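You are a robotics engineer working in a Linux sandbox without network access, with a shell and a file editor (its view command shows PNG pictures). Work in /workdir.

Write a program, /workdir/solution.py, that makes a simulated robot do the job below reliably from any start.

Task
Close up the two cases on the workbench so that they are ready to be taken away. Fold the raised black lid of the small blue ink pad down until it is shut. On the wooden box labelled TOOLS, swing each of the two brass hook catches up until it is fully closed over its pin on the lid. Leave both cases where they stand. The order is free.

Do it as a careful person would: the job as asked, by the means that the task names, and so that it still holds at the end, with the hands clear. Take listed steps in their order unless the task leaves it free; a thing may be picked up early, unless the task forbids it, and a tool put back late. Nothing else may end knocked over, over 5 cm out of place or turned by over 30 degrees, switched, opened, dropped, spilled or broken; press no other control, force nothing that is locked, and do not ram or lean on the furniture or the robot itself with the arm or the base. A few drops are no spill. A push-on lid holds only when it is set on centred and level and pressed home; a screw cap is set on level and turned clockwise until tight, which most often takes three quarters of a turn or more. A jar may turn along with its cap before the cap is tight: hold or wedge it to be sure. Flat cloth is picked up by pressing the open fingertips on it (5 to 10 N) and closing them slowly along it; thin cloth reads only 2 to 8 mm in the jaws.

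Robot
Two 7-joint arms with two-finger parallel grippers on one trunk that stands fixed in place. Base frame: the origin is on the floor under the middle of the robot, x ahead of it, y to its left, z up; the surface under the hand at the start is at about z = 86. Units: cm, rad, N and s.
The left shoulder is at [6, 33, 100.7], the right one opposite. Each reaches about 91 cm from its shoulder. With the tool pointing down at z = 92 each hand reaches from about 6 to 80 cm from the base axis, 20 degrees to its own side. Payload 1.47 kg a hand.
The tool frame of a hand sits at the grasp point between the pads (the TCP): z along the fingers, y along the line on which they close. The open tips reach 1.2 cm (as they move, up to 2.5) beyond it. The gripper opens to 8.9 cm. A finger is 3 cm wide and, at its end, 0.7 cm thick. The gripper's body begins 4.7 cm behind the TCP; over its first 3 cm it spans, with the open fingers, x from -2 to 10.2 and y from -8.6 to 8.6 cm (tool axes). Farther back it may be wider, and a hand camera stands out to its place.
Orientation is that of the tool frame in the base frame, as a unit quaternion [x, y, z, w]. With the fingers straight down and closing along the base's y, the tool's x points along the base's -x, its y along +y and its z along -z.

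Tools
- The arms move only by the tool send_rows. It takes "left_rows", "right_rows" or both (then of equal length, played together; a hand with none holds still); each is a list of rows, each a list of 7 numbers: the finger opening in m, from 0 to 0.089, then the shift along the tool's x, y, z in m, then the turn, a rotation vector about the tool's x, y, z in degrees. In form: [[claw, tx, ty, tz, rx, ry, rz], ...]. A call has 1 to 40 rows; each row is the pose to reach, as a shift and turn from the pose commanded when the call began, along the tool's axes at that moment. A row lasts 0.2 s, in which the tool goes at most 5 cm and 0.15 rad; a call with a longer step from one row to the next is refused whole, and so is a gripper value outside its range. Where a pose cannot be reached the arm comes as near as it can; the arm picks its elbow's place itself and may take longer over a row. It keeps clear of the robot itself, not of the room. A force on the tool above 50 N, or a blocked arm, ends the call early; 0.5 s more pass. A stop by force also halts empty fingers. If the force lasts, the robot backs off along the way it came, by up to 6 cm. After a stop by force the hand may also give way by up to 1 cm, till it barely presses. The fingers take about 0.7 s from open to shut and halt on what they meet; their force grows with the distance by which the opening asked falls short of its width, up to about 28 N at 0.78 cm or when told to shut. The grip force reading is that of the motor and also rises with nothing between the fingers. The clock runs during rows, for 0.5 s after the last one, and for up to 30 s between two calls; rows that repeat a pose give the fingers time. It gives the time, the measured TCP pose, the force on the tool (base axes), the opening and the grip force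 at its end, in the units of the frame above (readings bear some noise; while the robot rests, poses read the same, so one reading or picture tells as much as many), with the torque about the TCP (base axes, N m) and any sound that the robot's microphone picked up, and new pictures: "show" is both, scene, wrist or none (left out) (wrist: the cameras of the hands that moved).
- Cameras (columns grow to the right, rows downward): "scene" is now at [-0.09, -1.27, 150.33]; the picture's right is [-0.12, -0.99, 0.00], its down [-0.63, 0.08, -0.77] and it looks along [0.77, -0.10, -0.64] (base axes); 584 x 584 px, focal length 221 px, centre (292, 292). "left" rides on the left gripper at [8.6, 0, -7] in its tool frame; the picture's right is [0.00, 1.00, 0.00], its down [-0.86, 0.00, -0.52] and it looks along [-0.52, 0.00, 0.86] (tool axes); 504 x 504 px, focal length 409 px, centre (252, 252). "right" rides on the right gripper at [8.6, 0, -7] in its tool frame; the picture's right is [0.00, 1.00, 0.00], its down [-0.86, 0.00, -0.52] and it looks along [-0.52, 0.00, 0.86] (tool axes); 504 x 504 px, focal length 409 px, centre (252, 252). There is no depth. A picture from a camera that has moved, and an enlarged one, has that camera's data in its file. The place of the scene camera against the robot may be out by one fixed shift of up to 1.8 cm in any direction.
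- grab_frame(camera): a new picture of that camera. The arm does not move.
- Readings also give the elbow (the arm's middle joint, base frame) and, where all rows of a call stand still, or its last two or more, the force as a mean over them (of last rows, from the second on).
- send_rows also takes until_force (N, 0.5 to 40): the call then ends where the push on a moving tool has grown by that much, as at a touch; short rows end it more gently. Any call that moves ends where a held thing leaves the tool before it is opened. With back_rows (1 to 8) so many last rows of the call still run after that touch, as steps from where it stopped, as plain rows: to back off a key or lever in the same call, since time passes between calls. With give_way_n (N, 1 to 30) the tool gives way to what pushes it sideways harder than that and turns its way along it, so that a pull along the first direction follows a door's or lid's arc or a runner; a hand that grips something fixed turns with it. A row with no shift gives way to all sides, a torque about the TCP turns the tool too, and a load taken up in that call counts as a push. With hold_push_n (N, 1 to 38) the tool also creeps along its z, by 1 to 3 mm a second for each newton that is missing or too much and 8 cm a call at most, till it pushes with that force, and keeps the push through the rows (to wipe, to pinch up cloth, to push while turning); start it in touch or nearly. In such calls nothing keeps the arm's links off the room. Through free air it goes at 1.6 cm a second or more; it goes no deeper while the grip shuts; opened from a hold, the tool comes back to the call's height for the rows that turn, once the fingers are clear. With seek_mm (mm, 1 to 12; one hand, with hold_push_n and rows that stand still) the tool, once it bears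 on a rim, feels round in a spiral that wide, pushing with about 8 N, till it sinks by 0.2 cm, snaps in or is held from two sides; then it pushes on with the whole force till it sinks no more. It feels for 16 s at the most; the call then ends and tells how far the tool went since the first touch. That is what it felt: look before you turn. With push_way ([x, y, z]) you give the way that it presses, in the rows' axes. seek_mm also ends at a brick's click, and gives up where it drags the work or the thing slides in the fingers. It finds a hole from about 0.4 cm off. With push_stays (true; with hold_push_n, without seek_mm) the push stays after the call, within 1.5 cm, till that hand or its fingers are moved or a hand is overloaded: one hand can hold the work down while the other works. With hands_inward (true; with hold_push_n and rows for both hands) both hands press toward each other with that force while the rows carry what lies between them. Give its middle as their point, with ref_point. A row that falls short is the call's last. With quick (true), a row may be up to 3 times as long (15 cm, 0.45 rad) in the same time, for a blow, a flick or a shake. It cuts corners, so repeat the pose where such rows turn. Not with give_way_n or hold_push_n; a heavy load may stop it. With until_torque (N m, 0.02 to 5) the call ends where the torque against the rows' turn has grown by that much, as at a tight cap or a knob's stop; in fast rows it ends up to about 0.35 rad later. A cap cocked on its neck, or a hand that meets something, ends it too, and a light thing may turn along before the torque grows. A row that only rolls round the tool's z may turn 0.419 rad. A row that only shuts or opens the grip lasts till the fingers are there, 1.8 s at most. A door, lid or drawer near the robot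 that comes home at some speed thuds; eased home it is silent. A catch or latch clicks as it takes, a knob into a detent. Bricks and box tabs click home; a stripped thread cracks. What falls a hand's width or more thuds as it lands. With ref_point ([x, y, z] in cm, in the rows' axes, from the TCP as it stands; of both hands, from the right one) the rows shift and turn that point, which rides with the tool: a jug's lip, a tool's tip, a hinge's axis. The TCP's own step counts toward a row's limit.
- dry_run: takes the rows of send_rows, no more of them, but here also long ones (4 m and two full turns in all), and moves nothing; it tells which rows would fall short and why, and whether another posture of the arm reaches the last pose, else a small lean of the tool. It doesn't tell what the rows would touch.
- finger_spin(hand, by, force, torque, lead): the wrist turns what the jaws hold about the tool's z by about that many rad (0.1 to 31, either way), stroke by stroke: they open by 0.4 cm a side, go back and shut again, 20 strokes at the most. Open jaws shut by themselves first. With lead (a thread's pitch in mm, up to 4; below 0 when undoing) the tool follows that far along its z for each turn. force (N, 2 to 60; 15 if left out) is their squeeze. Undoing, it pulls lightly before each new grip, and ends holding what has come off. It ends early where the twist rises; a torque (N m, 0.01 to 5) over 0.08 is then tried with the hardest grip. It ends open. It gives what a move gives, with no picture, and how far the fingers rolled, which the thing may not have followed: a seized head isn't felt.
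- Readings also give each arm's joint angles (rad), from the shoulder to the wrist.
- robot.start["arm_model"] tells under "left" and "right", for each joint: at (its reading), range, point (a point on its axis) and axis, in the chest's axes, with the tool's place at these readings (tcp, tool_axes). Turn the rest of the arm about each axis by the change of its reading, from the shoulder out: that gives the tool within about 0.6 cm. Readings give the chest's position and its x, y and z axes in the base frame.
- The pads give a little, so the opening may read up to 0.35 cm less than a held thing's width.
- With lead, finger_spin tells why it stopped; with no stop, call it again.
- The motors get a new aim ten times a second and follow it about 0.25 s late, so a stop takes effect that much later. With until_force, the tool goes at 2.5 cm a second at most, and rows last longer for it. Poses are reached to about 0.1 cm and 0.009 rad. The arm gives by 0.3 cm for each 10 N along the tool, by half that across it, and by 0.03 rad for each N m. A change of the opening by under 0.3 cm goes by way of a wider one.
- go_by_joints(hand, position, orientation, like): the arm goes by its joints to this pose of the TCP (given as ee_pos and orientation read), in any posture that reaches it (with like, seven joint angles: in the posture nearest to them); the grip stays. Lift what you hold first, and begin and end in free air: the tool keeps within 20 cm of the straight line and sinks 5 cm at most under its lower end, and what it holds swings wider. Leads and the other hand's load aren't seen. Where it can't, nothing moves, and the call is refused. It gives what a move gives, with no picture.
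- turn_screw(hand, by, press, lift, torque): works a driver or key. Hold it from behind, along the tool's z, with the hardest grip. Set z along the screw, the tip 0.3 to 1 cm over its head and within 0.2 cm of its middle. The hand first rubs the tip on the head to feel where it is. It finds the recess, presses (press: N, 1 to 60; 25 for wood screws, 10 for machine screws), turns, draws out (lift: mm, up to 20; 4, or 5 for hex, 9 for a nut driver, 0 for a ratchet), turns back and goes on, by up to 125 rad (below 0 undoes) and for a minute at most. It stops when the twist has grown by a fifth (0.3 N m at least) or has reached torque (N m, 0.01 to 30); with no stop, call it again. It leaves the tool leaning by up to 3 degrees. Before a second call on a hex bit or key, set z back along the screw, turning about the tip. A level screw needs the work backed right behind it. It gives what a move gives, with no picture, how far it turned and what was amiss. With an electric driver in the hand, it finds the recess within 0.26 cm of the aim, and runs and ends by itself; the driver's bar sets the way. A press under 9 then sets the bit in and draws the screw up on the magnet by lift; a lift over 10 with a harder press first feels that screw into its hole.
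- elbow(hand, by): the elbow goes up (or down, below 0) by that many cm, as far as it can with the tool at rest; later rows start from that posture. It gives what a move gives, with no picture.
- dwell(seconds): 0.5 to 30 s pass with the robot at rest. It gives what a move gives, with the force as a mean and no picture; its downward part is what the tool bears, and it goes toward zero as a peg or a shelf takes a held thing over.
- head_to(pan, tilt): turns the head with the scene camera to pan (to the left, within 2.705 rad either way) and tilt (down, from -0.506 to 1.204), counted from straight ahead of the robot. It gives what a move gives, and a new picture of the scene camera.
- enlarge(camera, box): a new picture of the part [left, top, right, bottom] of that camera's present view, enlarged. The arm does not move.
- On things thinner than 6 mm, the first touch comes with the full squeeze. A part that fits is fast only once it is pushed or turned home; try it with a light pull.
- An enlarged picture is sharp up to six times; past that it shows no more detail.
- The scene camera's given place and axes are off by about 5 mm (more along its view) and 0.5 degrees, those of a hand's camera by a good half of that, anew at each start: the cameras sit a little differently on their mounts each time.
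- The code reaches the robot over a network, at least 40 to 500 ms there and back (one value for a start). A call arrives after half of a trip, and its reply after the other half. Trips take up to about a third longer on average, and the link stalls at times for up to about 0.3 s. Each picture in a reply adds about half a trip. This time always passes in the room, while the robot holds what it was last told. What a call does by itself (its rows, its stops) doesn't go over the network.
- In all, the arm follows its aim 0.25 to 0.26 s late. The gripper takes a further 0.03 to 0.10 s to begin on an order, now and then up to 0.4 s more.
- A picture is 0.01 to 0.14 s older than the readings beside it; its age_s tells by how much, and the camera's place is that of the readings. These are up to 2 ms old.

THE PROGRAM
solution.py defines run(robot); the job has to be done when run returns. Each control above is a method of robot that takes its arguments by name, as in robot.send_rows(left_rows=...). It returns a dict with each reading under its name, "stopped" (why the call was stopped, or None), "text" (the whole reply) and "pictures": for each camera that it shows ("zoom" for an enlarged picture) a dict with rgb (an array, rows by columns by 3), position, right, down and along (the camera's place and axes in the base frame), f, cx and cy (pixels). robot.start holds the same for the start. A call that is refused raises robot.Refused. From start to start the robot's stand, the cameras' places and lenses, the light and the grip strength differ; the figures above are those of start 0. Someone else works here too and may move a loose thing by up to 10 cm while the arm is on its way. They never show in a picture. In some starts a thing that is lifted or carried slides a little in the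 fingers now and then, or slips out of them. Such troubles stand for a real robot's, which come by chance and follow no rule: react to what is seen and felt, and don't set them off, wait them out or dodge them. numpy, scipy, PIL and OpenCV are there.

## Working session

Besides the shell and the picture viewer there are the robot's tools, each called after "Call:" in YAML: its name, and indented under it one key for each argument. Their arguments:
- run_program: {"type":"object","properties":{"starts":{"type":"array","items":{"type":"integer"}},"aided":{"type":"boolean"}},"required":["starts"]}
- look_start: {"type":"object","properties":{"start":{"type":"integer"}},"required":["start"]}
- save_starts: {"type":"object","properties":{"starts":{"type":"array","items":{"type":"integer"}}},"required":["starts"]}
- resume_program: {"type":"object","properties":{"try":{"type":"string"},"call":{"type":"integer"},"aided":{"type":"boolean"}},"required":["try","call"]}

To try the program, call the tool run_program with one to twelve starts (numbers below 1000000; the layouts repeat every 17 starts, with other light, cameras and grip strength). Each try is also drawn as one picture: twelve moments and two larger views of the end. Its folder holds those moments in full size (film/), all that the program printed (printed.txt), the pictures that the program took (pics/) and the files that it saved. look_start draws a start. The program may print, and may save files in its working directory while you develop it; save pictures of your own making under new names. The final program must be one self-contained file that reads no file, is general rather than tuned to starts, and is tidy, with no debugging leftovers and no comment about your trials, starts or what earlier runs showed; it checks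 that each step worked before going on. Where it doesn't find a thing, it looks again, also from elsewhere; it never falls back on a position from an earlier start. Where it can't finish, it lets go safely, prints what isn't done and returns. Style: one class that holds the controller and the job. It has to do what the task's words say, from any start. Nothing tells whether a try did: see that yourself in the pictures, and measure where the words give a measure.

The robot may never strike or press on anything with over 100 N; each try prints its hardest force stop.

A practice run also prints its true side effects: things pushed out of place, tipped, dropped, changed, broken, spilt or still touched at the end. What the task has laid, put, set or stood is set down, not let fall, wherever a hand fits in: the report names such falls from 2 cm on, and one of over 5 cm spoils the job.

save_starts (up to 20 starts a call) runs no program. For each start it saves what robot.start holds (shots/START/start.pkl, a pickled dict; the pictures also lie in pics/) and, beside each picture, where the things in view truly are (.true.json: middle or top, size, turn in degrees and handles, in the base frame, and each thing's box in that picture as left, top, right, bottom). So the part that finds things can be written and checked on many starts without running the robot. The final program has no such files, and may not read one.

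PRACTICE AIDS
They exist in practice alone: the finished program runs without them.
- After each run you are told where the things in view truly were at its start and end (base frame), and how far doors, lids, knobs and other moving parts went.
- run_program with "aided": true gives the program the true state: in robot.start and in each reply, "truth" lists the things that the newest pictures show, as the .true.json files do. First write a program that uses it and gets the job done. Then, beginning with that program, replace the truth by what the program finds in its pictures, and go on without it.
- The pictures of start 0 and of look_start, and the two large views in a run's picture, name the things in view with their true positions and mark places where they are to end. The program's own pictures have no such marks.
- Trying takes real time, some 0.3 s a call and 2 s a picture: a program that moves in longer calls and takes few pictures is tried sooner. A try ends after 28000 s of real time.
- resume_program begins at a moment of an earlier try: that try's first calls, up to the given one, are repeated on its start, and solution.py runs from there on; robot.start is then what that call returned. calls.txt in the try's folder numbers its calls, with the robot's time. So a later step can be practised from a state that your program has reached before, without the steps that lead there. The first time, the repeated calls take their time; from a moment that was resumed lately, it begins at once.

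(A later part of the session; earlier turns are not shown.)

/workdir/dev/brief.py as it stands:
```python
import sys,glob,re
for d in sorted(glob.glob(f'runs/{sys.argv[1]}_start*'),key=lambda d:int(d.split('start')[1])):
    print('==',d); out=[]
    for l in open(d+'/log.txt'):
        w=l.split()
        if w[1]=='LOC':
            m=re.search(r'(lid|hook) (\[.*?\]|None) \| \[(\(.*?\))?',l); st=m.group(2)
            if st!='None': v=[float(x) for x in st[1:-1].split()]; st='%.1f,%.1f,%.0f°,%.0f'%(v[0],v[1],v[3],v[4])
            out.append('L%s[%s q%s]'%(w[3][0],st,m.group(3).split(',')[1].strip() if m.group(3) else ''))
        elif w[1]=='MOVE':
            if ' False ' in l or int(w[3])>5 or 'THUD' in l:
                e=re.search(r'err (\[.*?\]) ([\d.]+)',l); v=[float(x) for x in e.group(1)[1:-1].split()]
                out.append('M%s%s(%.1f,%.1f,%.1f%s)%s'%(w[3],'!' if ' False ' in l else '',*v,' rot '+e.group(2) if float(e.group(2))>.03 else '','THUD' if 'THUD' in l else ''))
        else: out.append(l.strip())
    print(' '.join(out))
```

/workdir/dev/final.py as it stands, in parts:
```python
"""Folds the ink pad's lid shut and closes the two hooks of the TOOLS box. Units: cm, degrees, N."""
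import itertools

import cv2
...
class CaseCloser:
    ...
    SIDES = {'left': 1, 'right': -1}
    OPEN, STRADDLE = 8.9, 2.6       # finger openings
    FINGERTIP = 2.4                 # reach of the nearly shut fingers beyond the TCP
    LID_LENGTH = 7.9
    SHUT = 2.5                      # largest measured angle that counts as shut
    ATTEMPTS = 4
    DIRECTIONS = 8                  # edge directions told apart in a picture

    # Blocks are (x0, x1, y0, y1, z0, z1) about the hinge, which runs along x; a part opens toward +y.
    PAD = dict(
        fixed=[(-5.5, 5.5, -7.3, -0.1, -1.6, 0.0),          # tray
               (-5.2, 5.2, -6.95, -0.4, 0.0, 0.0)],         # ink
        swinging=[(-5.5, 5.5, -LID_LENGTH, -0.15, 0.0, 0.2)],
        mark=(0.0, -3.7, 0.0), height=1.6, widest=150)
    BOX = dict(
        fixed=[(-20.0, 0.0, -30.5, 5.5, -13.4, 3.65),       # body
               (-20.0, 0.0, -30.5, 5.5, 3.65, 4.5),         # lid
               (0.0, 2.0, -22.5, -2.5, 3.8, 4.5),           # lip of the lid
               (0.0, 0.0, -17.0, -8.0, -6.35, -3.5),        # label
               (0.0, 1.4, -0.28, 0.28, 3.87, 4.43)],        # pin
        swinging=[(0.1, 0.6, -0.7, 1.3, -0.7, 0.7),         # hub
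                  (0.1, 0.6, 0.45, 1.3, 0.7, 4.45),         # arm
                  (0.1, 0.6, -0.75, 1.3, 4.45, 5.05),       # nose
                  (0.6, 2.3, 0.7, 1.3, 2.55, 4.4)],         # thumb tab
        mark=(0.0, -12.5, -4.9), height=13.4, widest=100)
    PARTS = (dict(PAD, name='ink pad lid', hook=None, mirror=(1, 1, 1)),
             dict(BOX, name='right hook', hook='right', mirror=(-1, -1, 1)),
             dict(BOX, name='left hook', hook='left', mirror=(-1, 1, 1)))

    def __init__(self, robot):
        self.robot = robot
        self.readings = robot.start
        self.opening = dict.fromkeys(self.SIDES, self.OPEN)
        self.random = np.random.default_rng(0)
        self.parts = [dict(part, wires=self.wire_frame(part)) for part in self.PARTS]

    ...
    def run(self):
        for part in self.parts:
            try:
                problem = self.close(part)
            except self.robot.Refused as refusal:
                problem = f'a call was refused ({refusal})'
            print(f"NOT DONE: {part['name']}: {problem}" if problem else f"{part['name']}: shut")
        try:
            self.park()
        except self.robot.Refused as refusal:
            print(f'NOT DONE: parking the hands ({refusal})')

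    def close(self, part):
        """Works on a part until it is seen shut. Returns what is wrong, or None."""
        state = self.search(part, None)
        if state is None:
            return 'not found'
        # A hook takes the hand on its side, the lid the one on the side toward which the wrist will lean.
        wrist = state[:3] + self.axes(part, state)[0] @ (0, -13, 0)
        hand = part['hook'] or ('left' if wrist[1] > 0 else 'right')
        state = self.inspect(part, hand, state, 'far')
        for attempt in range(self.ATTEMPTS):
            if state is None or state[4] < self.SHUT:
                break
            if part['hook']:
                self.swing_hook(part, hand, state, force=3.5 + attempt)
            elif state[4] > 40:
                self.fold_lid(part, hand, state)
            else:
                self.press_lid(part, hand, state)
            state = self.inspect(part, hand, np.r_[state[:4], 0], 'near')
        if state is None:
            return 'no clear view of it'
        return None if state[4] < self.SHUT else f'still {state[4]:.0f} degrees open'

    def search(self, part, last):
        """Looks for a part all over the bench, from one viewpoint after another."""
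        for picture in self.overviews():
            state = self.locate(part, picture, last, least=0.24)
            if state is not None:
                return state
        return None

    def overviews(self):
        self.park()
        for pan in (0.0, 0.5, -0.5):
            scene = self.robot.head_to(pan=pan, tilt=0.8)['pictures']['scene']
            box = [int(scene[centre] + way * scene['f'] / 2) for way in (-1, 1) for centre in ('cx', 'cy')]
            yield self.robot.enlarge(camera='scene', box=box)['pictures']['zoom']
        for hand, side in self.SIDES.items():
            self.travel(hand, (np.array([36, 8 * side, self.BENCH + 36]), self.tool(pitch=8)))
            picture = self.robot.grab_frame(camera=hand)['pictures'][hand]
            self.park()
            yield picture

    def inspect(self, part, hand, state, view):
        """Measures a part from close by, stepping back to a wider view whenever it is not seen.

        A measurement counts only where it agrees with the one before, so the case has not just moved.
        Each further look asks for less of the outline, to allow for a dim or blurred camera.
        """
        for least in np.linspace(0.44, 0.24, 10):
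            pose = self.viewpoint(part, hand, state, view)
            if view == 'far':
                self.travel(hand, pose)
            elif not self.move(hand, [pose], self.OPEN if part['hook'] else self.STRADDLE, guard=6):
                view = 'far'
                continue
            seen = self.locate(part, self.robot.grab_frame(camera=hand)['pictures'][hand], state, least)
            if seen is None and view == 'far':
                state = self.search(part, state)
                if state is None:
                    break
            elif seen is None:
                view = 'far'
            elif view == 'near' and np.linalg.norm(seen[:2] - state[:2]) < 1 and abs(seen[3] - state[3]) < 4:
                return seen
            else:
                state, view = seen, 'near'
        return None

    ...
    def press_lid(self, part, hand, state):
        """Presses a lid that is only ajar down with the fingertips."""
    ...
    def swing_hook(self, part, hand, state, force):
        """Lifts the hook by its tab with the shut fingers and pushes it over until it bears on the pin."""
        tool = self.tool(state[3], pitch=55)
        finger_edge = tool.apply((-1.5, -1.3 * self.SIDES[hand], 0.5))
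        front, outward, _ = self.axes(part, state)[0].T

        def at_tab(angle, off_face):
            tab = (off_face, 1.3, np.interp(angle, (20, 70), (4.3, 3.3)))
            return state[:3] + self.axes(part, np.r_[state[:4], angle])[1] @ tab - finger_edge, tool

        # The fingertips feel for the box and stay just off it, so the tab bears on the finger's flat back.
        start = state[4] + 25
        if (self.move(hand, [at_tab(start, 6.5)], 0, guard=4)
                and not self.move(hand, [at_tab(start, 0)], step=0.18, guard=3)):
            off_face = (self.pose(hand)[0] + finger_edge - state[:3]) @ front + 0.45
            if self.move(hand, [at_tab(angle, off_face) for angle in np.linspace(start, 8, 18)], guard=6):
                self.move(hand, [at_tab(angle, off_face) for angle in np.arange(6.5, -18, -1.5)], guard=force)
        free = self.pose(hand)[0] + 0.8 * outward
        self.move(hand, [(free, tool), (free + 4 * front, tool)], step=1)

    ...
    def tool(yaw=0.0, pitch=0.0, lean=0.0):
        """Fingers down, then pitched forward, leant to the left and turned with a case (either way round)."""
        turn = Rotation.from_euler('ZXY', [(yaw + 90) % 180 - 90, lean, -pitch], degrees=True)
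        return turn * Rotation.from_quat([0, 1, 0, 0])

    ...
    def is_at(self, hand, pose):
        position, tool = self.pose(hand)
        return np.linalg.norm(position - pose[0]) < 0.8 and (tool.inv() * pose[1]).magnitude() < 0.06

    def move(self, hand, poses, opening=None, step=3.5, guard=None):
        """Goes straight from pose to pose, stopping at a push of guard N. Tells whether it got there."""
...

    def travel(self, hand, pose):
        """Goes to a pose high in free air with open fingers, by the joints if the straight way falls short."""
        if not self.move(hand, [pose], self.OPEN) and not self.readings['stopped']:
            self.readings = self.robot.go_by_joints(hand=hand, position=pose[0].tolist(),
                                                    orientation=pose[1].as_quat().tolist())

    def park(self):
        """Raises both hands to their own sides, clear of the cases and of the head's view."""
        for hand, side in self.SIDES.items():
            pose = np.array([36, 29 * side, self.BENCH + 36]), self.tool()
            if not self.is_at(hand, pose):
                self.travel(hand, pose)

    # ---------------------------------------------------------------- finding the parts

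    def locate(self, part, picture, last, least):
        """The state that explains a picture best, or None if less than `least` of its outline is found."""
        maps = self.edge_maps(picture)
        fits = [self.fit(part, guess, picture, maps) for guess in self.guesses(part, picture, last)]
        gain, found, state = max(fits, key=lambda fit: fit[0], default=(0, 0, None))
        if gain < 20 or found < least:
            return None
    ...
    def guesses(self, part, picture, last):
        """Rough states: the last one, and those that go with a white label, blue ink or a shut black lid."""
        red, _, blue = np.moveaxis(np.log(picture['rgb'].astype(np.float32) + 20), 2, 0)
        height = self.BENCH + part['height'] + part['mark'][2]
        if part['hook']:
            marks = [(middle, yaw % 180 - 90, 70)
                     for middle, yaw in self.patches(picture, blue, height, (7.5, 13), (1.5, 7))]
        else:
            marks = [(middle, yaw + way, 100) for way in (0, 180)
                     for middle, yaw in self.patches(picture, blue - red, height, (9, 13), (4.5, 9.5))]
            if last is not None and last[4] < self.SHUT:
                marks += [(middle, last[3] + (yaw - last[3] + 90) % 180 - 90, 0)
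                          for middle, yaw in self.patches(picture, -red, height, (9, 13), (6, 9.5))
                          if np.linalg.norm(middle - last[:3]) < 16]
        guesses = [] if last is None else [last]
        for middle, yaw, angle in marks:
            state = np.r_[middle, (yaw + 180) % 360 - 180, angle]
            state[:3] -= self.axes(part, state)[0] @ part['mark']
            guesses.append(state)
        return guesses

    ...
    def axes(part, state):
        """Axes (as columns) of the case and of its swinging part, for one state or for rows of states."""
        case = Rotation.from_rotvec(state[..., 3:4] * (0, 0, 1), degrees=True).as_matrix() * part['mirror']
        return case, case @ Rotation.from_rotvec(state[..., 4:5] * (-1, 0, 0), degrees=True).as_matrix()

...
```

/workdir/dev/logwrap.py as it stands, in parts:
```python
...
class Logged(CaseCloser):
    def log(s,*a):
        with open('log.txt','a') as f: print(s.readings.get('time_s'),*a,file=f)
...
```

```bash
cd /workdir
python3 - <<'EOF'
s=open('dev/final.py').read()
def rep(a,b):
    global s
    assert s.count(a)==1,(a,s.count(a))
    s=s.replace(a,b)
rep(s[s.index("    def close(self, part):"):s.index("        state = self.inspect(part, hand, state, 'far')\n")],'''    def close(self, part):
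        """Shuts a part with the better placed hand, else with the other. Returns what is wrong, or None."""
        state = self.search(part, None)
        if state is None:
            return 'not found'
        wrist = state[:3] + self.axes(part, state)[0] @ part['wrist']
        for hand in ('left', 'right') if wrist[1] > 0 else ('right', 'left'):
            problem = self.work_on(part, hand, state)
            self.park()
            if problem is None:
                break
        return problem

    def work_on(self, part, hand, state):
        """Works on a part with one hand until it is seen shut. Returns what is wrong, or None."""
''')
rep('''        try:
            self.park()
        except self.robot.Refused as refusal:
            print(f'NOT DONE: parking the hands ({refusal})')
''','')
rep("mark=(0.0, -3.7, 0.0), height=1.6, widest=150)","mark=(0.0, -3.7, 0.0), wrist=(0, -12, 0), height=1.6, widest=150, hook=False)")
rep("mark=(0.0, -12.5, -4.9), height=13.4, widest=100)","mark=(0.0, -12.5, -4.9), wrist=(20, 8, 0), height=13.4, widest=100, hook=True)")
rep("name='ink pad lid', hook=None,","name='ink pad lid',")
rep("name='right hook', hook='right',","name='right hook',")
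rep("name='left hook', hook='left',","name='left hook',")
rep('''    # Blocks are (x0, x1, y0, y1, z0, z1) about the hinge, which runs along x; a part opens toward +y.
''','''    # Blocks are (x0, x1, y0, y1, z0, z1) about the hinge, which runs along x; a part opens toward +y.
    # mark is the middle of the ink or the label, wrist about where the wrist works, height that of the hinge.
''')
rep('''        finger_edge = tool.apply((-1.5, -1.3 * self.SIDES[hand], 0.5))
        front, outward, _ = self.axes(part, state)[0].T
''','''        front, outward, _ = self.axes(part, state)[0].T
        finger_edge = tool.apply((-1.5, 0, 0.5)) - 1.3 * outward
''')
rep('''                self.travel(hand, pose)
            elif not''','''                self.move(hand, [pose], self.OPEN)
            elif not''')
rep("self.travel(hand, (np.array([36, 8 * side, self.BENCH + 36]), self.tool(pitch=8)))","self.move(hand, [(np.array([36, 8 * side, self.BENCH + 36]), self.tool(pitch=8))])")
rep(s[s.index("    def travel(self"):s.index("    # ---------------------------------------------------------------- finding")],'''    def park(self):
        """Raises both hands, open, to their own sides; by the joints if the straight way falls short."""
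        for hand, side in self.SIDES.items():
            pose = np.array([36, 29 * side, self.BENCH + 36]), self.tool()
            if not (self.is_at(hand, pose) or self.move(hand, [pose], self.OPEN) or self.readings['stopped']):
                with contextlib.suppress(self.robot.Refused):
                    self.readings = self.robot.go_by_joints(hand=hand, position=pose[0].tolist(),
                                                            orientation=pose[1].as_quat().tolist())

''')
rep("import itertools\n","import contextlib\nimport itertools\n")
rep("            if last is not None and last[4] < self.SHUT:\n","            if last is not None:\n")
open('dev/final.py','w').write(s)
EOF
sed -n 28,150p dev/final.py
cat > dev/other.py <<'EOF'

class Other(Logged):
    """dev: the first hand gives up on hooks; the lid is left ajar by the first fold"""
    def work_on(s,part,hand,state):
        s.cnt=getattr(s,'cnt',{}); s.cnt[part['name']]=s.cnt.get(part['name'],0)+1
        if s.cnt[part['name']]==1: return 'forced'
        return super().work_on(part,hand,state)
    def work_lid(s): pass
def run(robot):
    Other(robot).run()
EOF
cat dev/final.py dev/logwrap.py dev/other.py > solution.py; python3 -m py_compile solution.py
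```

```text
    # mark is the middle of the ink or the label, wrist about where the wrist works, height that of the hinge.
    PAD = dict(
        fixed=[(-5.5, 5.5, -7.3, -0.1, -1.6, 0.0),          # tray
               (-5.2, 5.2, -6.95, -0.4, 0.0, 0.0)],         # ink
        swinging=[(-5.5, 5.5, -LID_LENGTH, -0.15, 0.0, 0.2)],
        mark=(0.0, -3.7, 0.0), wrist=(0, -12, 0), height=1.6, widest=150, hook=False)
    BOX = dict(
        fixed=[(-20.0, 0.0, -30.5, 5.5, -13.4, 3.65),       # body
               (-20.0, 0.0, -30.5, 5.5, 3.65, 4.5),         # lid
               (0.0, 2.0, -22.5, -2.5, 3.8, 4.5),           # lip of the lid
               (0.0, 0.0, -17.0, -8.0, -6.35, -3.5),        # label
               (0.0, 1.4, -0.28, 0.28, 3.87, 4.43)],        # pin
        swinging=[(0.1, 0.6, -0.7, 1.3, -0.7, 0.7),         # hub
                  (0.1, 0.6, 0.45, 1.3, 0.7, 4.45),         # arm
                  (0.1, 0.6, -0.75, 1.3, 4.45, 5.05),       # nose
                  (0.6, 2.3, 0.7, 1.3, 2.55, 4.4)],         # thumb tab
        mark=(0.0, -12.5, -4.9), wrist=(20, 8, 0), height=13.4, widest=100, hook=True)
    PARTS = (dict(PAD, name='ink pad lid', mirror=(1, 1, 1)),
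             dict(BOX, name='right hook', mirror=(-1, -1, 1)),
             dict(BOX, name='left hook', mirror=(-1, 1, 1)))

    def __init__(self, robot):
        self.robot = robot
        self.readings = robot.start
        self.opening = dict.fromkeys(self.SIDES, self.OPEN)
        self.random = np.random.default_rng(0)
        self.parts = [dict(part, wires=self.wire_frame(part)) for part in self.PARTS]

    # ---------------------------------------------------------------- the job

    def run(self):
        for part in self.parts:
            try:
                problem = self.close(part)
            except self.robot.Refused as refusal:
                problem = f'a call was refused ({refusal})'
            print(f"NOT DONE: {part['name']}: {problem}" if problem else f"{part['name']}: shut")

    def close(self, part):
        """Shuts a part with the better placed hand, else with the other. Returns what is wrong, or None."""
        state = self.search(part, None)
        if state is None:
            return 'not found'
        wrist = state[:3] + self.axes(part, state)[0] @ part['wrist']
        for hand in ('left', 'right') if wrist[1] > 0 else ('right', 'left'):
            problem = self.work_on(part, hand, state)
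            self.park()
            if problem is None:
                break
        return problem

    def work_on(self, part, hand, state):
        """Works on a part with one hand until it is seen shut. Returns what is wrong, or None."""
        state = self.inspect(part, hand, state, 'far')
        for attempt in range(self.ATTEMPTS):
            if state is None or state[4] < self.SHUT:
                break
            if part['hook']:
                self.swing_hook(part, hand, state, force=3.5 + attempt)
            elif state[4] > 40:
                self.fold_lid(part, hand, state)
            else:
                self.press_lid(part, hand, state)
            state = self.inspect(part, hand, np.r_[state[:4], 0], 'near')
        if state is None:
            return 'no clear view of it'
        return None if state[4] < self.SHUT else f'still {state[4]:.0f} degrees open'

    def search(self, part, last):
        """Looks for a part all over the bench, from one viewpoint after another."""
        for picture in self.overviews():
            state = self.locate(part, picture, last, least=0.24)
            if state is not None:
                return state
        return None

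    def overviews(self):
        self.park()
        for pan in (0.0, 0.5, -0.5):
            scene = self.robot.head_to(pan=pan, tilt=0.8)['pictures']['scene']
            box = [int(scene[centre] + way * scene['f'] / 2) for way in (-1, 1) for centre in ('cx', 'cy')]
            yield self.robot.enlarge(camera='scene', box=box)['pictures']['zoom']
        for hand, side in self.SIDES.items():
            self.move(hand, [(np.array([36, 8 * side, self.BENCH + 36]), self.tool(pitch=8))])
            picture = self.robot.grab_frame(camera=hand)['pictures'][hand]
            self.park()
            yield picture

    def inspect(self, part, hand, state, view):
        """Measures a part from close by, stepping back to a wider view whenever it is not seen.

        A measurement counts only where it agrees with the one before, so the case has not just moved.
        Each further look asks for less of the outline, to allow for a dim or blurred camera.
        """
        for least in np.linspace(0.44, 0.24, 10):
            pose = self.viewpoint(part, hand, state, view)
            if view == 'far':
                self.move(hand, [pose], self.OPEN)
            elif not self.move(hand, [pose], self.OPEN if part['hook'] else self.STRADDLE, guard=6):
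                view = 'far'
                continue
            seen = self.locate(part, self.robot.grab_frame(camera=hand)['pictures'][hand], state, least)
            if seen is None and view == 'far':
                state = self.search(part, state)
                if state is None:
                    break
            elif seen is None:
                view = 'far'
            elif view == 'near' and np.linalg.norm(seen[:2] - state[:2]) < 1 and abs(seen[3] - state[3]) < 4:
                return seen
            else:
                state, view = seen, 'near'
        return None

    def viewpoint(self, part, hand, state, view):
        """The pose from which the hand's camera has the 'far' or the 'near' view of a part."""
        if part['hook']:
            offset, pitch = ((17, -5, 13), 30) if view == 'far' else ((8, 1.5, 7), 50)
        elif view == 'far':
            offset, pitch = (0, -3.6, 24), -12
        else:
            edge = -self.LID_LENGTH * np.cos(np.radians(state[4]))
            offset, pitch = (0, max(edge, -2), self.LID_LENGTH + self.FINGERTIP + 3), 0
```

Call:
run_program:
  starts: [34,33,35]

```text
start 34: the program ran to its end; ended at 142 s after 43 calls; force stops 0; side effects: none; picture: runs/023_start34/film.png
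truly, at the start (base frame, cm): ink pad lid middle [42.0, -0.5, 91.5], turned to 100.2 degrees (shut 0.0, open 150.0); left tool box catch middle [57.7, 12.1, 99.6], turned to 70.0 degrees (shut 0.0, open 70.0); right tool box catch middle [57.7, -18.1, 99.6], turned to 70.0 degrees (shut 0.0, open 70.0); ink pad middle [42.0, -5.0, 86.8], turned 0.0 degrees; tool box lid middle [67.9, -3.0, 103.5], turned to -0.0 degrees (shut 0.0, open 105.0)
truly, at the end (base frame, cm): ink pad lid middle [42.1, -5.0, 87.7], turned to -0.0 degrees (shut 0.0, open 150.0); left tool box catch middle [57.7, 10.2, 101.9], turned to 0.0 degrees (shut 0.0, open 70.0); right tool box catch middle [57.7, -16.2, 101.9], turned to 0.0 degrees (shut 0.0, open 70.0); ink pad middle [42.1, -4.8, 86.8], turned 1.0 degrees; tool box lid middle [67.9, -3.0, 103.5], turned to -0.0 degrees (shut 0.0, open 105.0)
truly, parts that move: ink pad lid turns from 0 (shut) to 150 (open) degrees: 100.2 at the start, -0 to 100.2 on the way, -0 at the end; left tool box catch turns from 0 (shut) to 70 (open) degrees: 70 at the start, -0 to 70 on the way, 0 at the end; right tool box catch turns from 0 (shut) to 70 (open) degrees: 70 at the start, -0 to 70 on the way, 0 at the end; tool box lid turns from 0 (shut) to 105 (open) degrees: -0 at the start, -0 to -0 on the way, -0 at the end
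ink pad lid: shut
right hook: shut
left hook: shut

start 33: the program ran to its end; ended at 140 s after 43 calls; force stops 0; side effects: none; picture: runs/023_start33/film.png
truly, at the start (base frame, cm): ink pad lid middle [42.0, 4.5, 91.5], turned to 100.2 degrees (shut 0.0, open 150.0); left tool box catch middle [57.7, 17.1, 99.6], turned to 70.0 degrees (shut 0.0, open 70.0); right tool box catch middle [57.7, -13.1, 99.6], turned to 70.0 degrees (shut 0.0, open 70.0); ink pad middle [42.0, 0.0, 86.8], turned 0.0 degrees; tool box lid middle [67.9, 2.0, 103.5], turned to -0.0 degrees (shut 0.0, open 105.0)
truly, at the end (base frame, cm): ink pad lid middle [42.0, -0.1, 87.7], turned to -0.0 degrees (shut 0.0, open 150.0); left tool box catch middle [57.7, 15.2, 101.9], turned to 0.0 degrees (shut 0.0, open 70.0); right tool box catch middle [57.7, -11.2, 101.9], turned to 0.0 degrees (shut 0.0, open 70.0)
truly, parts that move: ink pad lid turns from 0 (shut) to 150 (open) degrees: 100.2 at the start, -0 to 100.2 on the way, -0 at the end; left tool box catch turns from 0 (shut) to 70 (open) degrees: 70 at the start, -0 to 70 on the way, 0 at the end; right tool box catch turns from 0 (shut) to 70 (open) degrees: 70 at the start, -0 to 70 on the way, 0 at the end; tool box lid turns from 0 (shut) to 105 (open) degrees: -0 at the start, -0 to -0 on the way, -0 at the end
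ink pad lid: shut
right hook: shut
left hook: shut

start 35: the program ran to its end; ended at 159 s after 47 calls; force stops 0; side effects: none; picture: runs/023_start35/film.png
truly, at the start (base frame, cm): ink pad lid middle [42.0, 9.5, 91.5], turned to 100.2 degrees (shut 0.0, open 150.0); left tool box catch middle [57.7, 22.0, 99.6], turned to 70.0 degrees (shut 0.0, open 70.0); right tool box catch middle [57.7, -8.1, 99.6], turned to 70.0 degrees (shut 0.0, open 70.0); ink pad middle [42.0, 5.0, 86.8], turned 0.0 degrees; tool box lid middle [67.9, 7.0, 103.5], turned to -0.0 degrees (shut 0.0, open 105.0)
truly, at the end (base frame, cm): ink pad lid middle [42.0, 4.8, 87.7], turned to -0.0 degrees (shut 0.0, open 150.0); left tool box catch middle [57.7, 22.0, 99.6], turned to 70.0 degrees (shut 0.0, open 70.0); right tool box catch middle [57.7, -6.2, 101.9], turned to 0.0 degrees (shut 0.0, open 70.0); tool box lid middle [67.9, 7.0, 103.5], turned to -0.0 degrees (shut 0.0, open 105.0); ink pad middle [42.0, 5.1, 86.8], turned 0.0 degrees
truly, parts that move: ink pad lid turns from 0 (shut) to 150 (open) degrees: 100.2 at the start, -0 to 100.2 on the way, -0 at the end; left tool box catch turns from 0 (shut) to 70 (open) degrees: 70 at the start, 70 to 70 on the way, 70 at the end; right tool box catch turns from 0 (shut) to 70 (open) degrees: 70 at the start, -0 to 70 on the way, 0 at the end; tool box lid turns from 0 (shut) to 105 (open) degrees: -0 at the start, -0 to -0 on the way, -0 at the end
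ink pad lid: shut
right hook: shut
NOT DONE: left hook: no clear view of it
```

```bash
cd /workdir
python3 - <<'EOF'
s=open('dev/final.py').read()
def rep(a,b):
    global s
    assert s.count(a)==1,(a,s.count(a))
    s=s.replace(a,b)
rep('''else f"{part['name']}: shut")
''','''else f"{part['name']}: shut")
        self.park()
''')
rep('''            if not (self.is_at(hand, pose) or self.move(hand, [pose], self.OPEN) or self.readings['stopped']):
                with contextlib.suppress(self.robot.Refused):
''','''            with contextlib.suppress(self.robot.Refused):
                if not (self.is_at(hand, pose) or self.move(hand, [pose], self.OPEN) or self.readings['stopped']):
''')
open('dev/final.py','w').write(s)
EOF
cat > dev/other2.py <<'EOF'

class Other(Logged):
    """dev: skips the first overviews, presses the shut lid, looks for the shut lid from afar"""
    skip=None
    def overviews(s):
        if s.skip is None: s.skip=0
        for k,p in enumerate(super().overviews()):
            if k>=s.skip: s.log('OVERVIEW',k); yield p
    def close(s,part):
        s.skip=int(np.random.default_rng().choice([1,2,3,3,4])); r=super().close(part)
        if not part['hook']:
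            s.skip=0; st=s.search(part,s.last); st=s.inspect(part,'right',st,'far'); s.log('PRESS')
            s.press_lid(part,'right',np.r_[st[:4],8]); s.inspect(part,'right',st,'near'); s.park()
        return r
    def fold_lid(s,part,hand,state): s.last=state; super().fold_lid(part,hand,state)
def run(robot):
    Other(robot).run()
EOF
cat dev/final.py dev/logwrap.py dev/other2.py > solution.py; python3 -m py_compile solution.py
```

```text
(no output)
```

Call:
run_program:
  starts: [40,39,38]

```text
start 40: the program ran to its end; ended at 208 s after 82 calls; force stops 0; side effects: none; picture: runs/024_start40/film.png
truly, at the start (base frame, cm): ink pad lid middle [42.0, -0.5, 91.5], turned to 100.2 degrees (shut 0.0, open 150.0); left tool box catch middle [57.7, 12.1, 99.6], turned to 70.0 degrees (shut 0.0, open 70.0); right tool box catch middle [57.7, -18.1, 99.6], turned to 70.0 degrees (shut 0.0, open 70.0); ink pad middle [42.0, -5.0, 86.8], turned 0.0 degrees; tool box lid middle [67.9, -3.0, 103.5], turned to -0.0 degrees (shut 0.0, open 105.0)
truly, at the end (base frame, cm): ink pad lid middle [41.9, -5.0, 87.7], turned to -0.0 degrees (shut 0.0, open 150.0); left tool box catch middle [57.7, 10.2, 101.9], turned to 0.0 degrees (shut 0.0, open 70.0); right tool box catch middle [57.7, -16.2, 101.9], turned to 0.0 degrees (shut 0.0, open 70.0); ink pad middle [41.9, -4.7, 86.8], turned 0.0 degrees
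truly, parts that move: ink pad lid turns from 0 (shut) to 150 (open) degrees: 100.2 at the start, -0 to 100.2 on the way, -0 at the end; left tool box catch turns from 0 (shut) to 70 (open) degrees: 70 at the start, -0 to 70 on the way, 0 at the end; right tool box catch turns from 0 (shut) to 70 (open) degrees: 70 at the start, -0 to 70 on the way, 0 at the end; tool box lid turns from 0 (shut) to 105 (open) degrees: -0 at the start, -0 to -0 on the way, -0 at the end
ink pad lid: shut
right hook: shut
left hook: shut

start 39: the program ran to its end; ended at 208 s after 71 calls; force stops 0; side effects: none; picture: runs/024_start39/film.png
truly, at the start (base frame, cm): ink pad lid middle [42.0, 4.5, 91.5], turned to 100.2 degrees (shut 0.0, open 150.0); left tool box catch middle [57.7, 17.0, 99.6], turned to 70.0 degrees (shut 0.0, open 70.0); right tool box catch middle [57.7, -13.1, 99.6], turned to 70.0 degrees (shut 0.0, open 70.0); tool box lid middle [67.9, 2.0, 103.5], turned to -0.0 degrees (shut 0.0, open 105.0); ink pad middle [42.0, 0.0, 86.8], turned 0.0 degrees
truly, at the end (base frame, cm): ink pad lid middle [41.9, -0.5, 87.7], turned to -0.0 degrees (shut 0.0, open 150.0); left tool box catch middle [57.7, 15.2, 101.9], turned to 0.0 degrees (shut 0.0, open 70.0); right tool box catch middle [57.8, -11.2, 101.9], turned to 0.0 degrees (shut 0.0, open 70.0)
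truly, parts that move: ink pad lid turns from 0 (shut) to 150 (open) degrees: 100.2 at the start, -0 to 100.2 on the way, -0 at the end; left tool box catch turns from 0 (shut) to 70 (open) degrees: 70 at the start, -0 to 70 on the way, 0 at the end; right tool box catch turns from 0 (shut) to 70 (open) degrees: 70 at the start, -0 to 70 on the way, 0 at the end; tool box lid turns from 0 (shut) to 105 (open) degrees: -0 at the start, -0 to -0 on the way, -0 at the end
ink pad lid: shut
right hook: shut
left hook: shut

start 38: the program ran to its end; ended at 180 s after 67 calls; force stops 0; side effects: none; picture: runs/024_start38/film.png
truly, at the start (base frame, cm): ink pad lid middle [42.0, 9.5, 91.5], turned to 100.2 degrees (shut 0.0, open 150.0); left tool box catch middle [57.7, 22.0, 99.6], turned to 70.0 degrees (shut 0.0, open 70.0); right tool box catch middle [57.7, -8.1, 99.6], turned to 70.0 degrees (shut 0.0, open 70.0); ink pad middle [42.0, 5.0, 86.8], turned 0.0 degrees; tool box lid middle [67.9, 7.0, 103.5], turned to -0.0 degrees (shut 0.0, open 105.0)
truly, at the end (base frame, cm): ink pad lid middle [42.0, 4.8, 87.7], turned to -0.0 degrees (shut 0.0, open 150.0); left tool box catch middle [57.7, 22.0, 99.6], turned to 70.0 degrees (shut 0.0, open 70.0); right tool box catch middle [57.7, -6.2, 101.9], turned to 0.0 degrees (shut 0.0, open 70.0); tool box lid middle [67.9, 7.0, 103.5], turned to -0.0 degrees (shut 0.0, open 105.0); ink pad middle [42.0, 5.1, 86.8], turned 0.0 degrees
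truly, parts that move: ink pad lid turns from 0 (shut) to 150 (open) degrees: 100.2 at the start, -0 to 100.2 on the way, -0 at the end; left tool box catch turns from 0 (shut) to 70 (open) degrees: 70 at the start, 70 to 70 on the way, 70 at the end; right tool box catch turns from 0 (shut) to 70 (open) degrees: 70 at the start, -0 to 70 on the way, 0 at the end; tool box lid turns from 0 (shut) to 105 (open) degrees: -0 at the start, -0 to -0 on the way, -0 at the end
ink pad lid: shut
right hook: shut
NOT DONE: left hook: not found
```

```bash
cd /workdir; python3 dev/brief.py 024 | sed -e 's/[0-9.]* OVERVIEW /O/g' -e 's/M1[78]\?!\?([^)]*) //g' | cut -c1-1100
```

```text
== runs/024_start38
O3 Li[42.1,8.6,-0°,102 q0.63] Li[42.2,8.3,0°,101 q0.6] Li[42.1,8.3,0°,100 q0.62] M37(0.0,0.0,-0.0)THUD Li[42.1,8.6,0°,0 q0.76] O0 Li[40.8,9.5,1°,0 q0.72] Li[42.1,8.5,0°,-0 q0.74] Li[42.1,8.5,0°,1 q0.77] 78.3 PRESS Li[42.1,8.6,0°,0 q0.76] O3 Lr[58.6,-5.7,0°,69 q0.33] Lr[58.6,-5.9,0°,69 q0.49] Lr[58.5,-5.8,0°,69 q0.57] Lr[58.5,-5.8,0°,-0 q0.56] O4 Ll[None q0.0]
== runs/024_start39
O3 Li[41.8,3.8,0°,101 q0.59] Li[42.1,3.6,-0°,101 q0.6] Li[41.8,3.6,-0°,100 q0.69] M37(-0.0,0.0,0.1)THUD Li[41.7,3.5,0°,-0 q0.75] O0 Li[42.0,3.0,1°,-1 q0.75] Li[41.8,3.5,0°,1 q0.77] Li[41.7,3.5,0°,-0 q0.76] 72.3 PRESS Li[41.7,3.5,0°,0 q0.76] O3 Lr[58.2,-10.3,-0°,69 q0.38] Lr[58.0,-10.7,-1°,70 q0.53] Lr[57.8,-10.6,-0°,70 q0.61] Lr[57.9,-10.6,0°,0 q0.65] O1 Ll[60.0,14.4,1°,70 q0.33] Ll[58.5,14.6,0°,69 q0.51] Ll[58.8,14.6,-0°,69 q0.59] Ll[58.7,14.6,0°,0 q0.62]
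== runs/024_start40
O4 Li[42.7,-1.2,-0°,101 q0.66] Li[42.4,-1.2,-0°,101 q0.66] Li[42.7,-1.3,0°,100 q0.69] M37(-0.1,0.1,-0.1)THUD Li[42.6,-1.0,0°,-0 q0.75] O0 Li[42.5,-1.3,-1°,-4 q0.58] Li[42.3,-0.9,0°,-2 q0.53] Li[42.6,-1.0,1°,0 q0.76] 72.5 PRESS Li[42.6,-0.9,0°,-0 q0.75] O4 Lr[59.1,-15.3,-0°,67 q0.42] Lr[59.4,-15.4,-0°,70 q0.53] Lr[59.6,-15.6,1°,70 q0.65] Lr[59.6,-15.5,1°,-0 q0.61] O2 Ll[None q0.07] O3 Ll[58.4,9.7,0°,71 q0.41] Ll[58.3,9.7,0°,70 q0.55] Ll[58.3,9.6,0°,70 q0.6] Ll[58.3,9.6,0°,0 q0.62]
```

```bash
cd /workdir; sed -n 1,28p dev/final.py; echo ...; sed -n 151,256p dev/final.py; awk '{ if (length>m) m=length } END {print m, NR}' dev/final.py; python3 -m pyflakes dev/final.py 2>&1 | head
```

```text
"""Folds the ink pad's lid shut and closes the two hooks of the TOOLS box. Units: cm, degrees, N."""
import contextlib
import itertools

import cv2
import numpy as np
from scipy.spatial.transform import Rotation


class CaseCloser:
    """Finds each hinged part by fitting a block model to the edges in a picture, and swings it shut.

    The state of a part is [x, y, z, yaw, angle]: the middle of its hinge in the base frame, the turn
    of its case about the vertical, and how far it stands open. A pose is (TCP position, rotation).
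    """

    BENCH = 86.0
    UP = np.array([0.0, 0.0, 1.0])
    SIDES = {'left': 1, 'right': -1}
    OPEN, STRADDLE = 8.9, 2.6       # finger openings
    FINGERTIP = 2.4                 # reach of the nearly shut fingers beyond the TCP
    LID_LENGTH = 7.9
    SHUT = 2.5                      # largest measured angle that counts as shut
    ATTEMPTS = 4
    DIRECTIONS = 8                  # edge directions told apart in a picture

    # Blocks are (x0, x1, y0, y1, z0, z1) about the hinge, which runs along x; a part opens toward +y.
    # mark is the middle of the ink or the label, wrist about where the wrist works, height that of the hinge.
...
            offset, pitch = (0, max(edge, -2), self.LID_LENGTH + self.FINGERTIP + 3), 0
        return state[:3] + self.axes(part, state)[0] @ offset, self.tool(state[3], pitch)

    def fold_lid(self, part, hand, state):
        """Takes the lid's edge loosely between the fingers and leads it down along its arc."""
        start, front = state[4], -self.axes(part, state)[0][:, 1]
        side = np.sign(front @ self.tool(state[3]).apply((0, 1, 0)))

        def around_edge(angle, depth, off_middle):
            tool = self.tool(state[3], lean=side * np.interp(angle, (20, 90, 110, 150), (-50, 0, 0, 30)))
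            edge = state[:3] + self.axes(part, np.r_[state[:4], angle])[1] @ (0, -self.LID_LENGTH, 0)
            return edge - tool.apply((0, side * off_middle, self.FINGERTIP - depth)), tool

        if (self.move(hand, [around_edge(start, -2.5, 0)], self.STRADDLE, guard=4)
                and self.move(hand, [around_edge(start, 1.8, 0)], step=0.5, guard=3)):
            # The lid comes to lie on the front finger, which slides out from under it at the end.
            angles = np.r_[np.linspace(start - 10, 20, 15), np.linspace(17, 8, 6), np.linspace(7, -1, 12)]
            arc = [around_edge(angle, np.interp(angle, (10, 20, 50), (0.85, 1.5, 1.8)), self.STRADDLE / 2)
                   for angle in angles]
            position, tool = arc[-1]
            self.move(hand, arc + [(position + 0.4 * k * front, tool) for k in range(1, 5)], step=2, guard=3)
        position, tool = self.pose(hand)
        self.move(hand, [(position + tool.apply((0, 0, -5)), tool)], step=1)

    def press_lid(self, part, hand, state):
        """Presses a lid that is only ajar down with the fingertips."""
        tool = self.tool(state[3])
        spot = state[:3] + self.axes(part, state)[0] @ (0, -5, self.FINGERTIP)
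        above = (spot + (5 * np.tan(np.radians(state[4])) + 2.5) * self.UP, tool)
        if self.move(hand, [above], 0, guard=4):
            self.move(hand, [(spot - 0.5 * self.UP, tool)], step=0.2, guard=3)
        self.move(hand, [(self.pose(hand)[0] + 3 * self.UP, tool)], step=1)

    def swing_hook(self, part, hand, state, force):
        """Lifts the hook by its tab with the shut fingers and pushes it over until it bears on the pin."""
        tool = self.tool(state[3], pitch=55)
        front, outward, _ = self.axes(part, state)[0].T
        finger_edge = tool.apply((-1.5, 0, 0.5)) - 1.3 * outward

        def at_tab(angle, off_face):
            tab = (off_face, 1.3, np.interp(angle, (20, 70), (4.3, 3.3)))
            return state[:3] + self.axes(part, np.r_[state[:4], angle])[1] @ tab - finger_edge, tool

        # The fingertips feel for the box and stay just off it, so the tab bears on the finger's flat back.
        start = state[4] + 25
        if (self.move(hand, [at_tab(start, 6.5)], 0, guard=4)
                and not self.move(hand, [at_tab(start, 0)], step=0.18, guard=3)):
            off_face = (self.pose(hand)[0] + finger_edge - state[:3]) @ front + 0.45
            if self.move(hand, [at_tab(angle, off_face) for angle in np.linspace(start, 8, 18)], guard=6):
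                self.move(hand, [at_tab(angle, off_face) for angle in np.arange(6.5, -18, -1.5)], guard=force)
        free = self.pose(hand)[0] + 0.8 * outward
        self.move(hand, [(free, tool), (free + 4 * front, tool)], step=1)

    # ---------------------------------------------------------------- the arms

    @staticmethod
    def tool(yaw=0.0, pitch=0.0, lean=0.0):
        """Fingers down, then pitched forward, leant to the left and turned with a case (either way round)."""
        turn = Rotation.from_euler('ZXY', [(yaw + 90) % 180 - 90, lean, -pitch], degrees=True)
        return turn * Rotation.from_quat([0, 1, 0, 0])

    def pose(self, hand):
        return np.array(self.readings[f'{hand}_ee_pos']), Rotation.from_quat(self.readings[f'{hand}_orientation'])

    def is_at(self, hand, pose):
        position, tool = self.pose(hand)
        return np.linalg.norm(position - pose[0]) < 0.8 and (tool.inv() * pose[1]).magnitude() < 0.06

    def move(self, hand, poses, opening=None, step=3.5, guard=None):
        """Goes straight from pose to pose, stopping at a push of guard N. Tells whether it got there."""
        if opening is not None:
            self.opening[hand] = opening
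        path = []
        for (start, start_tool), (end, end_tool) in zip([self.pose(hand)] + poses, poses):
            turn = (start_tool.inv() * end_tool).as_rotvec()
            count = int(max(np.linalg.norm(end - start) / step, np.linalg.norm(turn) / 0.12)) + 1
            path += [(start + share * (end - start), start_tool * Rotation.from_rotvec(share * turn))
                     for share in np.arange(1, count + 1) / count]
        options = {'until_force': guard} if guard else {}
        for first in range(0, len(path), 40):
            origin, frame = self.pose(hand)
            rows = [np.r_[self.opening[hand] / 100, frame.inv().apply(position - origin) / 100,
                          (frame.inv() * tool).as_rotvec(degrees=True)].round(5).tolist()
                    for position, tool in path[first:first + 40]]
            self.readings = self.robot.send_rows(**{f'{hand}_rows': rows}, **options)
            if self.readings['stopped'] or not self.is_at(hand, path[first + len(rows) - 1]):
                return False
        return True

    def park(self):
        """Raises both hands, open, to their own sides; by the joints if the straight way falls short."""
        for hand, side in self.SIDES.items():
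            pose = np.array([36, 29 * side, self.BENCH + 36]), self.tool()
            with contextlib.suppress(self.robot.Refused):
                if not (self.is_at(hand, pose) or self.move(hand, [pose], self.OPEN) or self.readings['stopped']):
                    self.readings = self.robot.go_by_joints(hand=hand, position=pose[0].tolist(),
                                                            orientation=pose[1].as_quat().tolist())

    # ---------------------------------------------------------------- finding the parts

    def locate(self, part, picture, last, least):
        """The state that explains a picture best, or None if less than `least` of its outline is found."""
        maps = self.edge_maps(picture)
        fits = [self.fit(part, guess, picture, maps) for guess in self.guesses(part, picture, last)]
        gain, found, state = max(fits, key=lambda fit: fit[0], default=(0, 0, None))
        if gain < 20 or found < least:
114 420
python3.13: No module named pyflakes
```

```bash
cd /workdir; cp dev/final.py solution.py; python3 -m py_compile solution.py && md5sum solution.py
```

```text
2c22698a669487ff16e694129b961fac  solution.py
```

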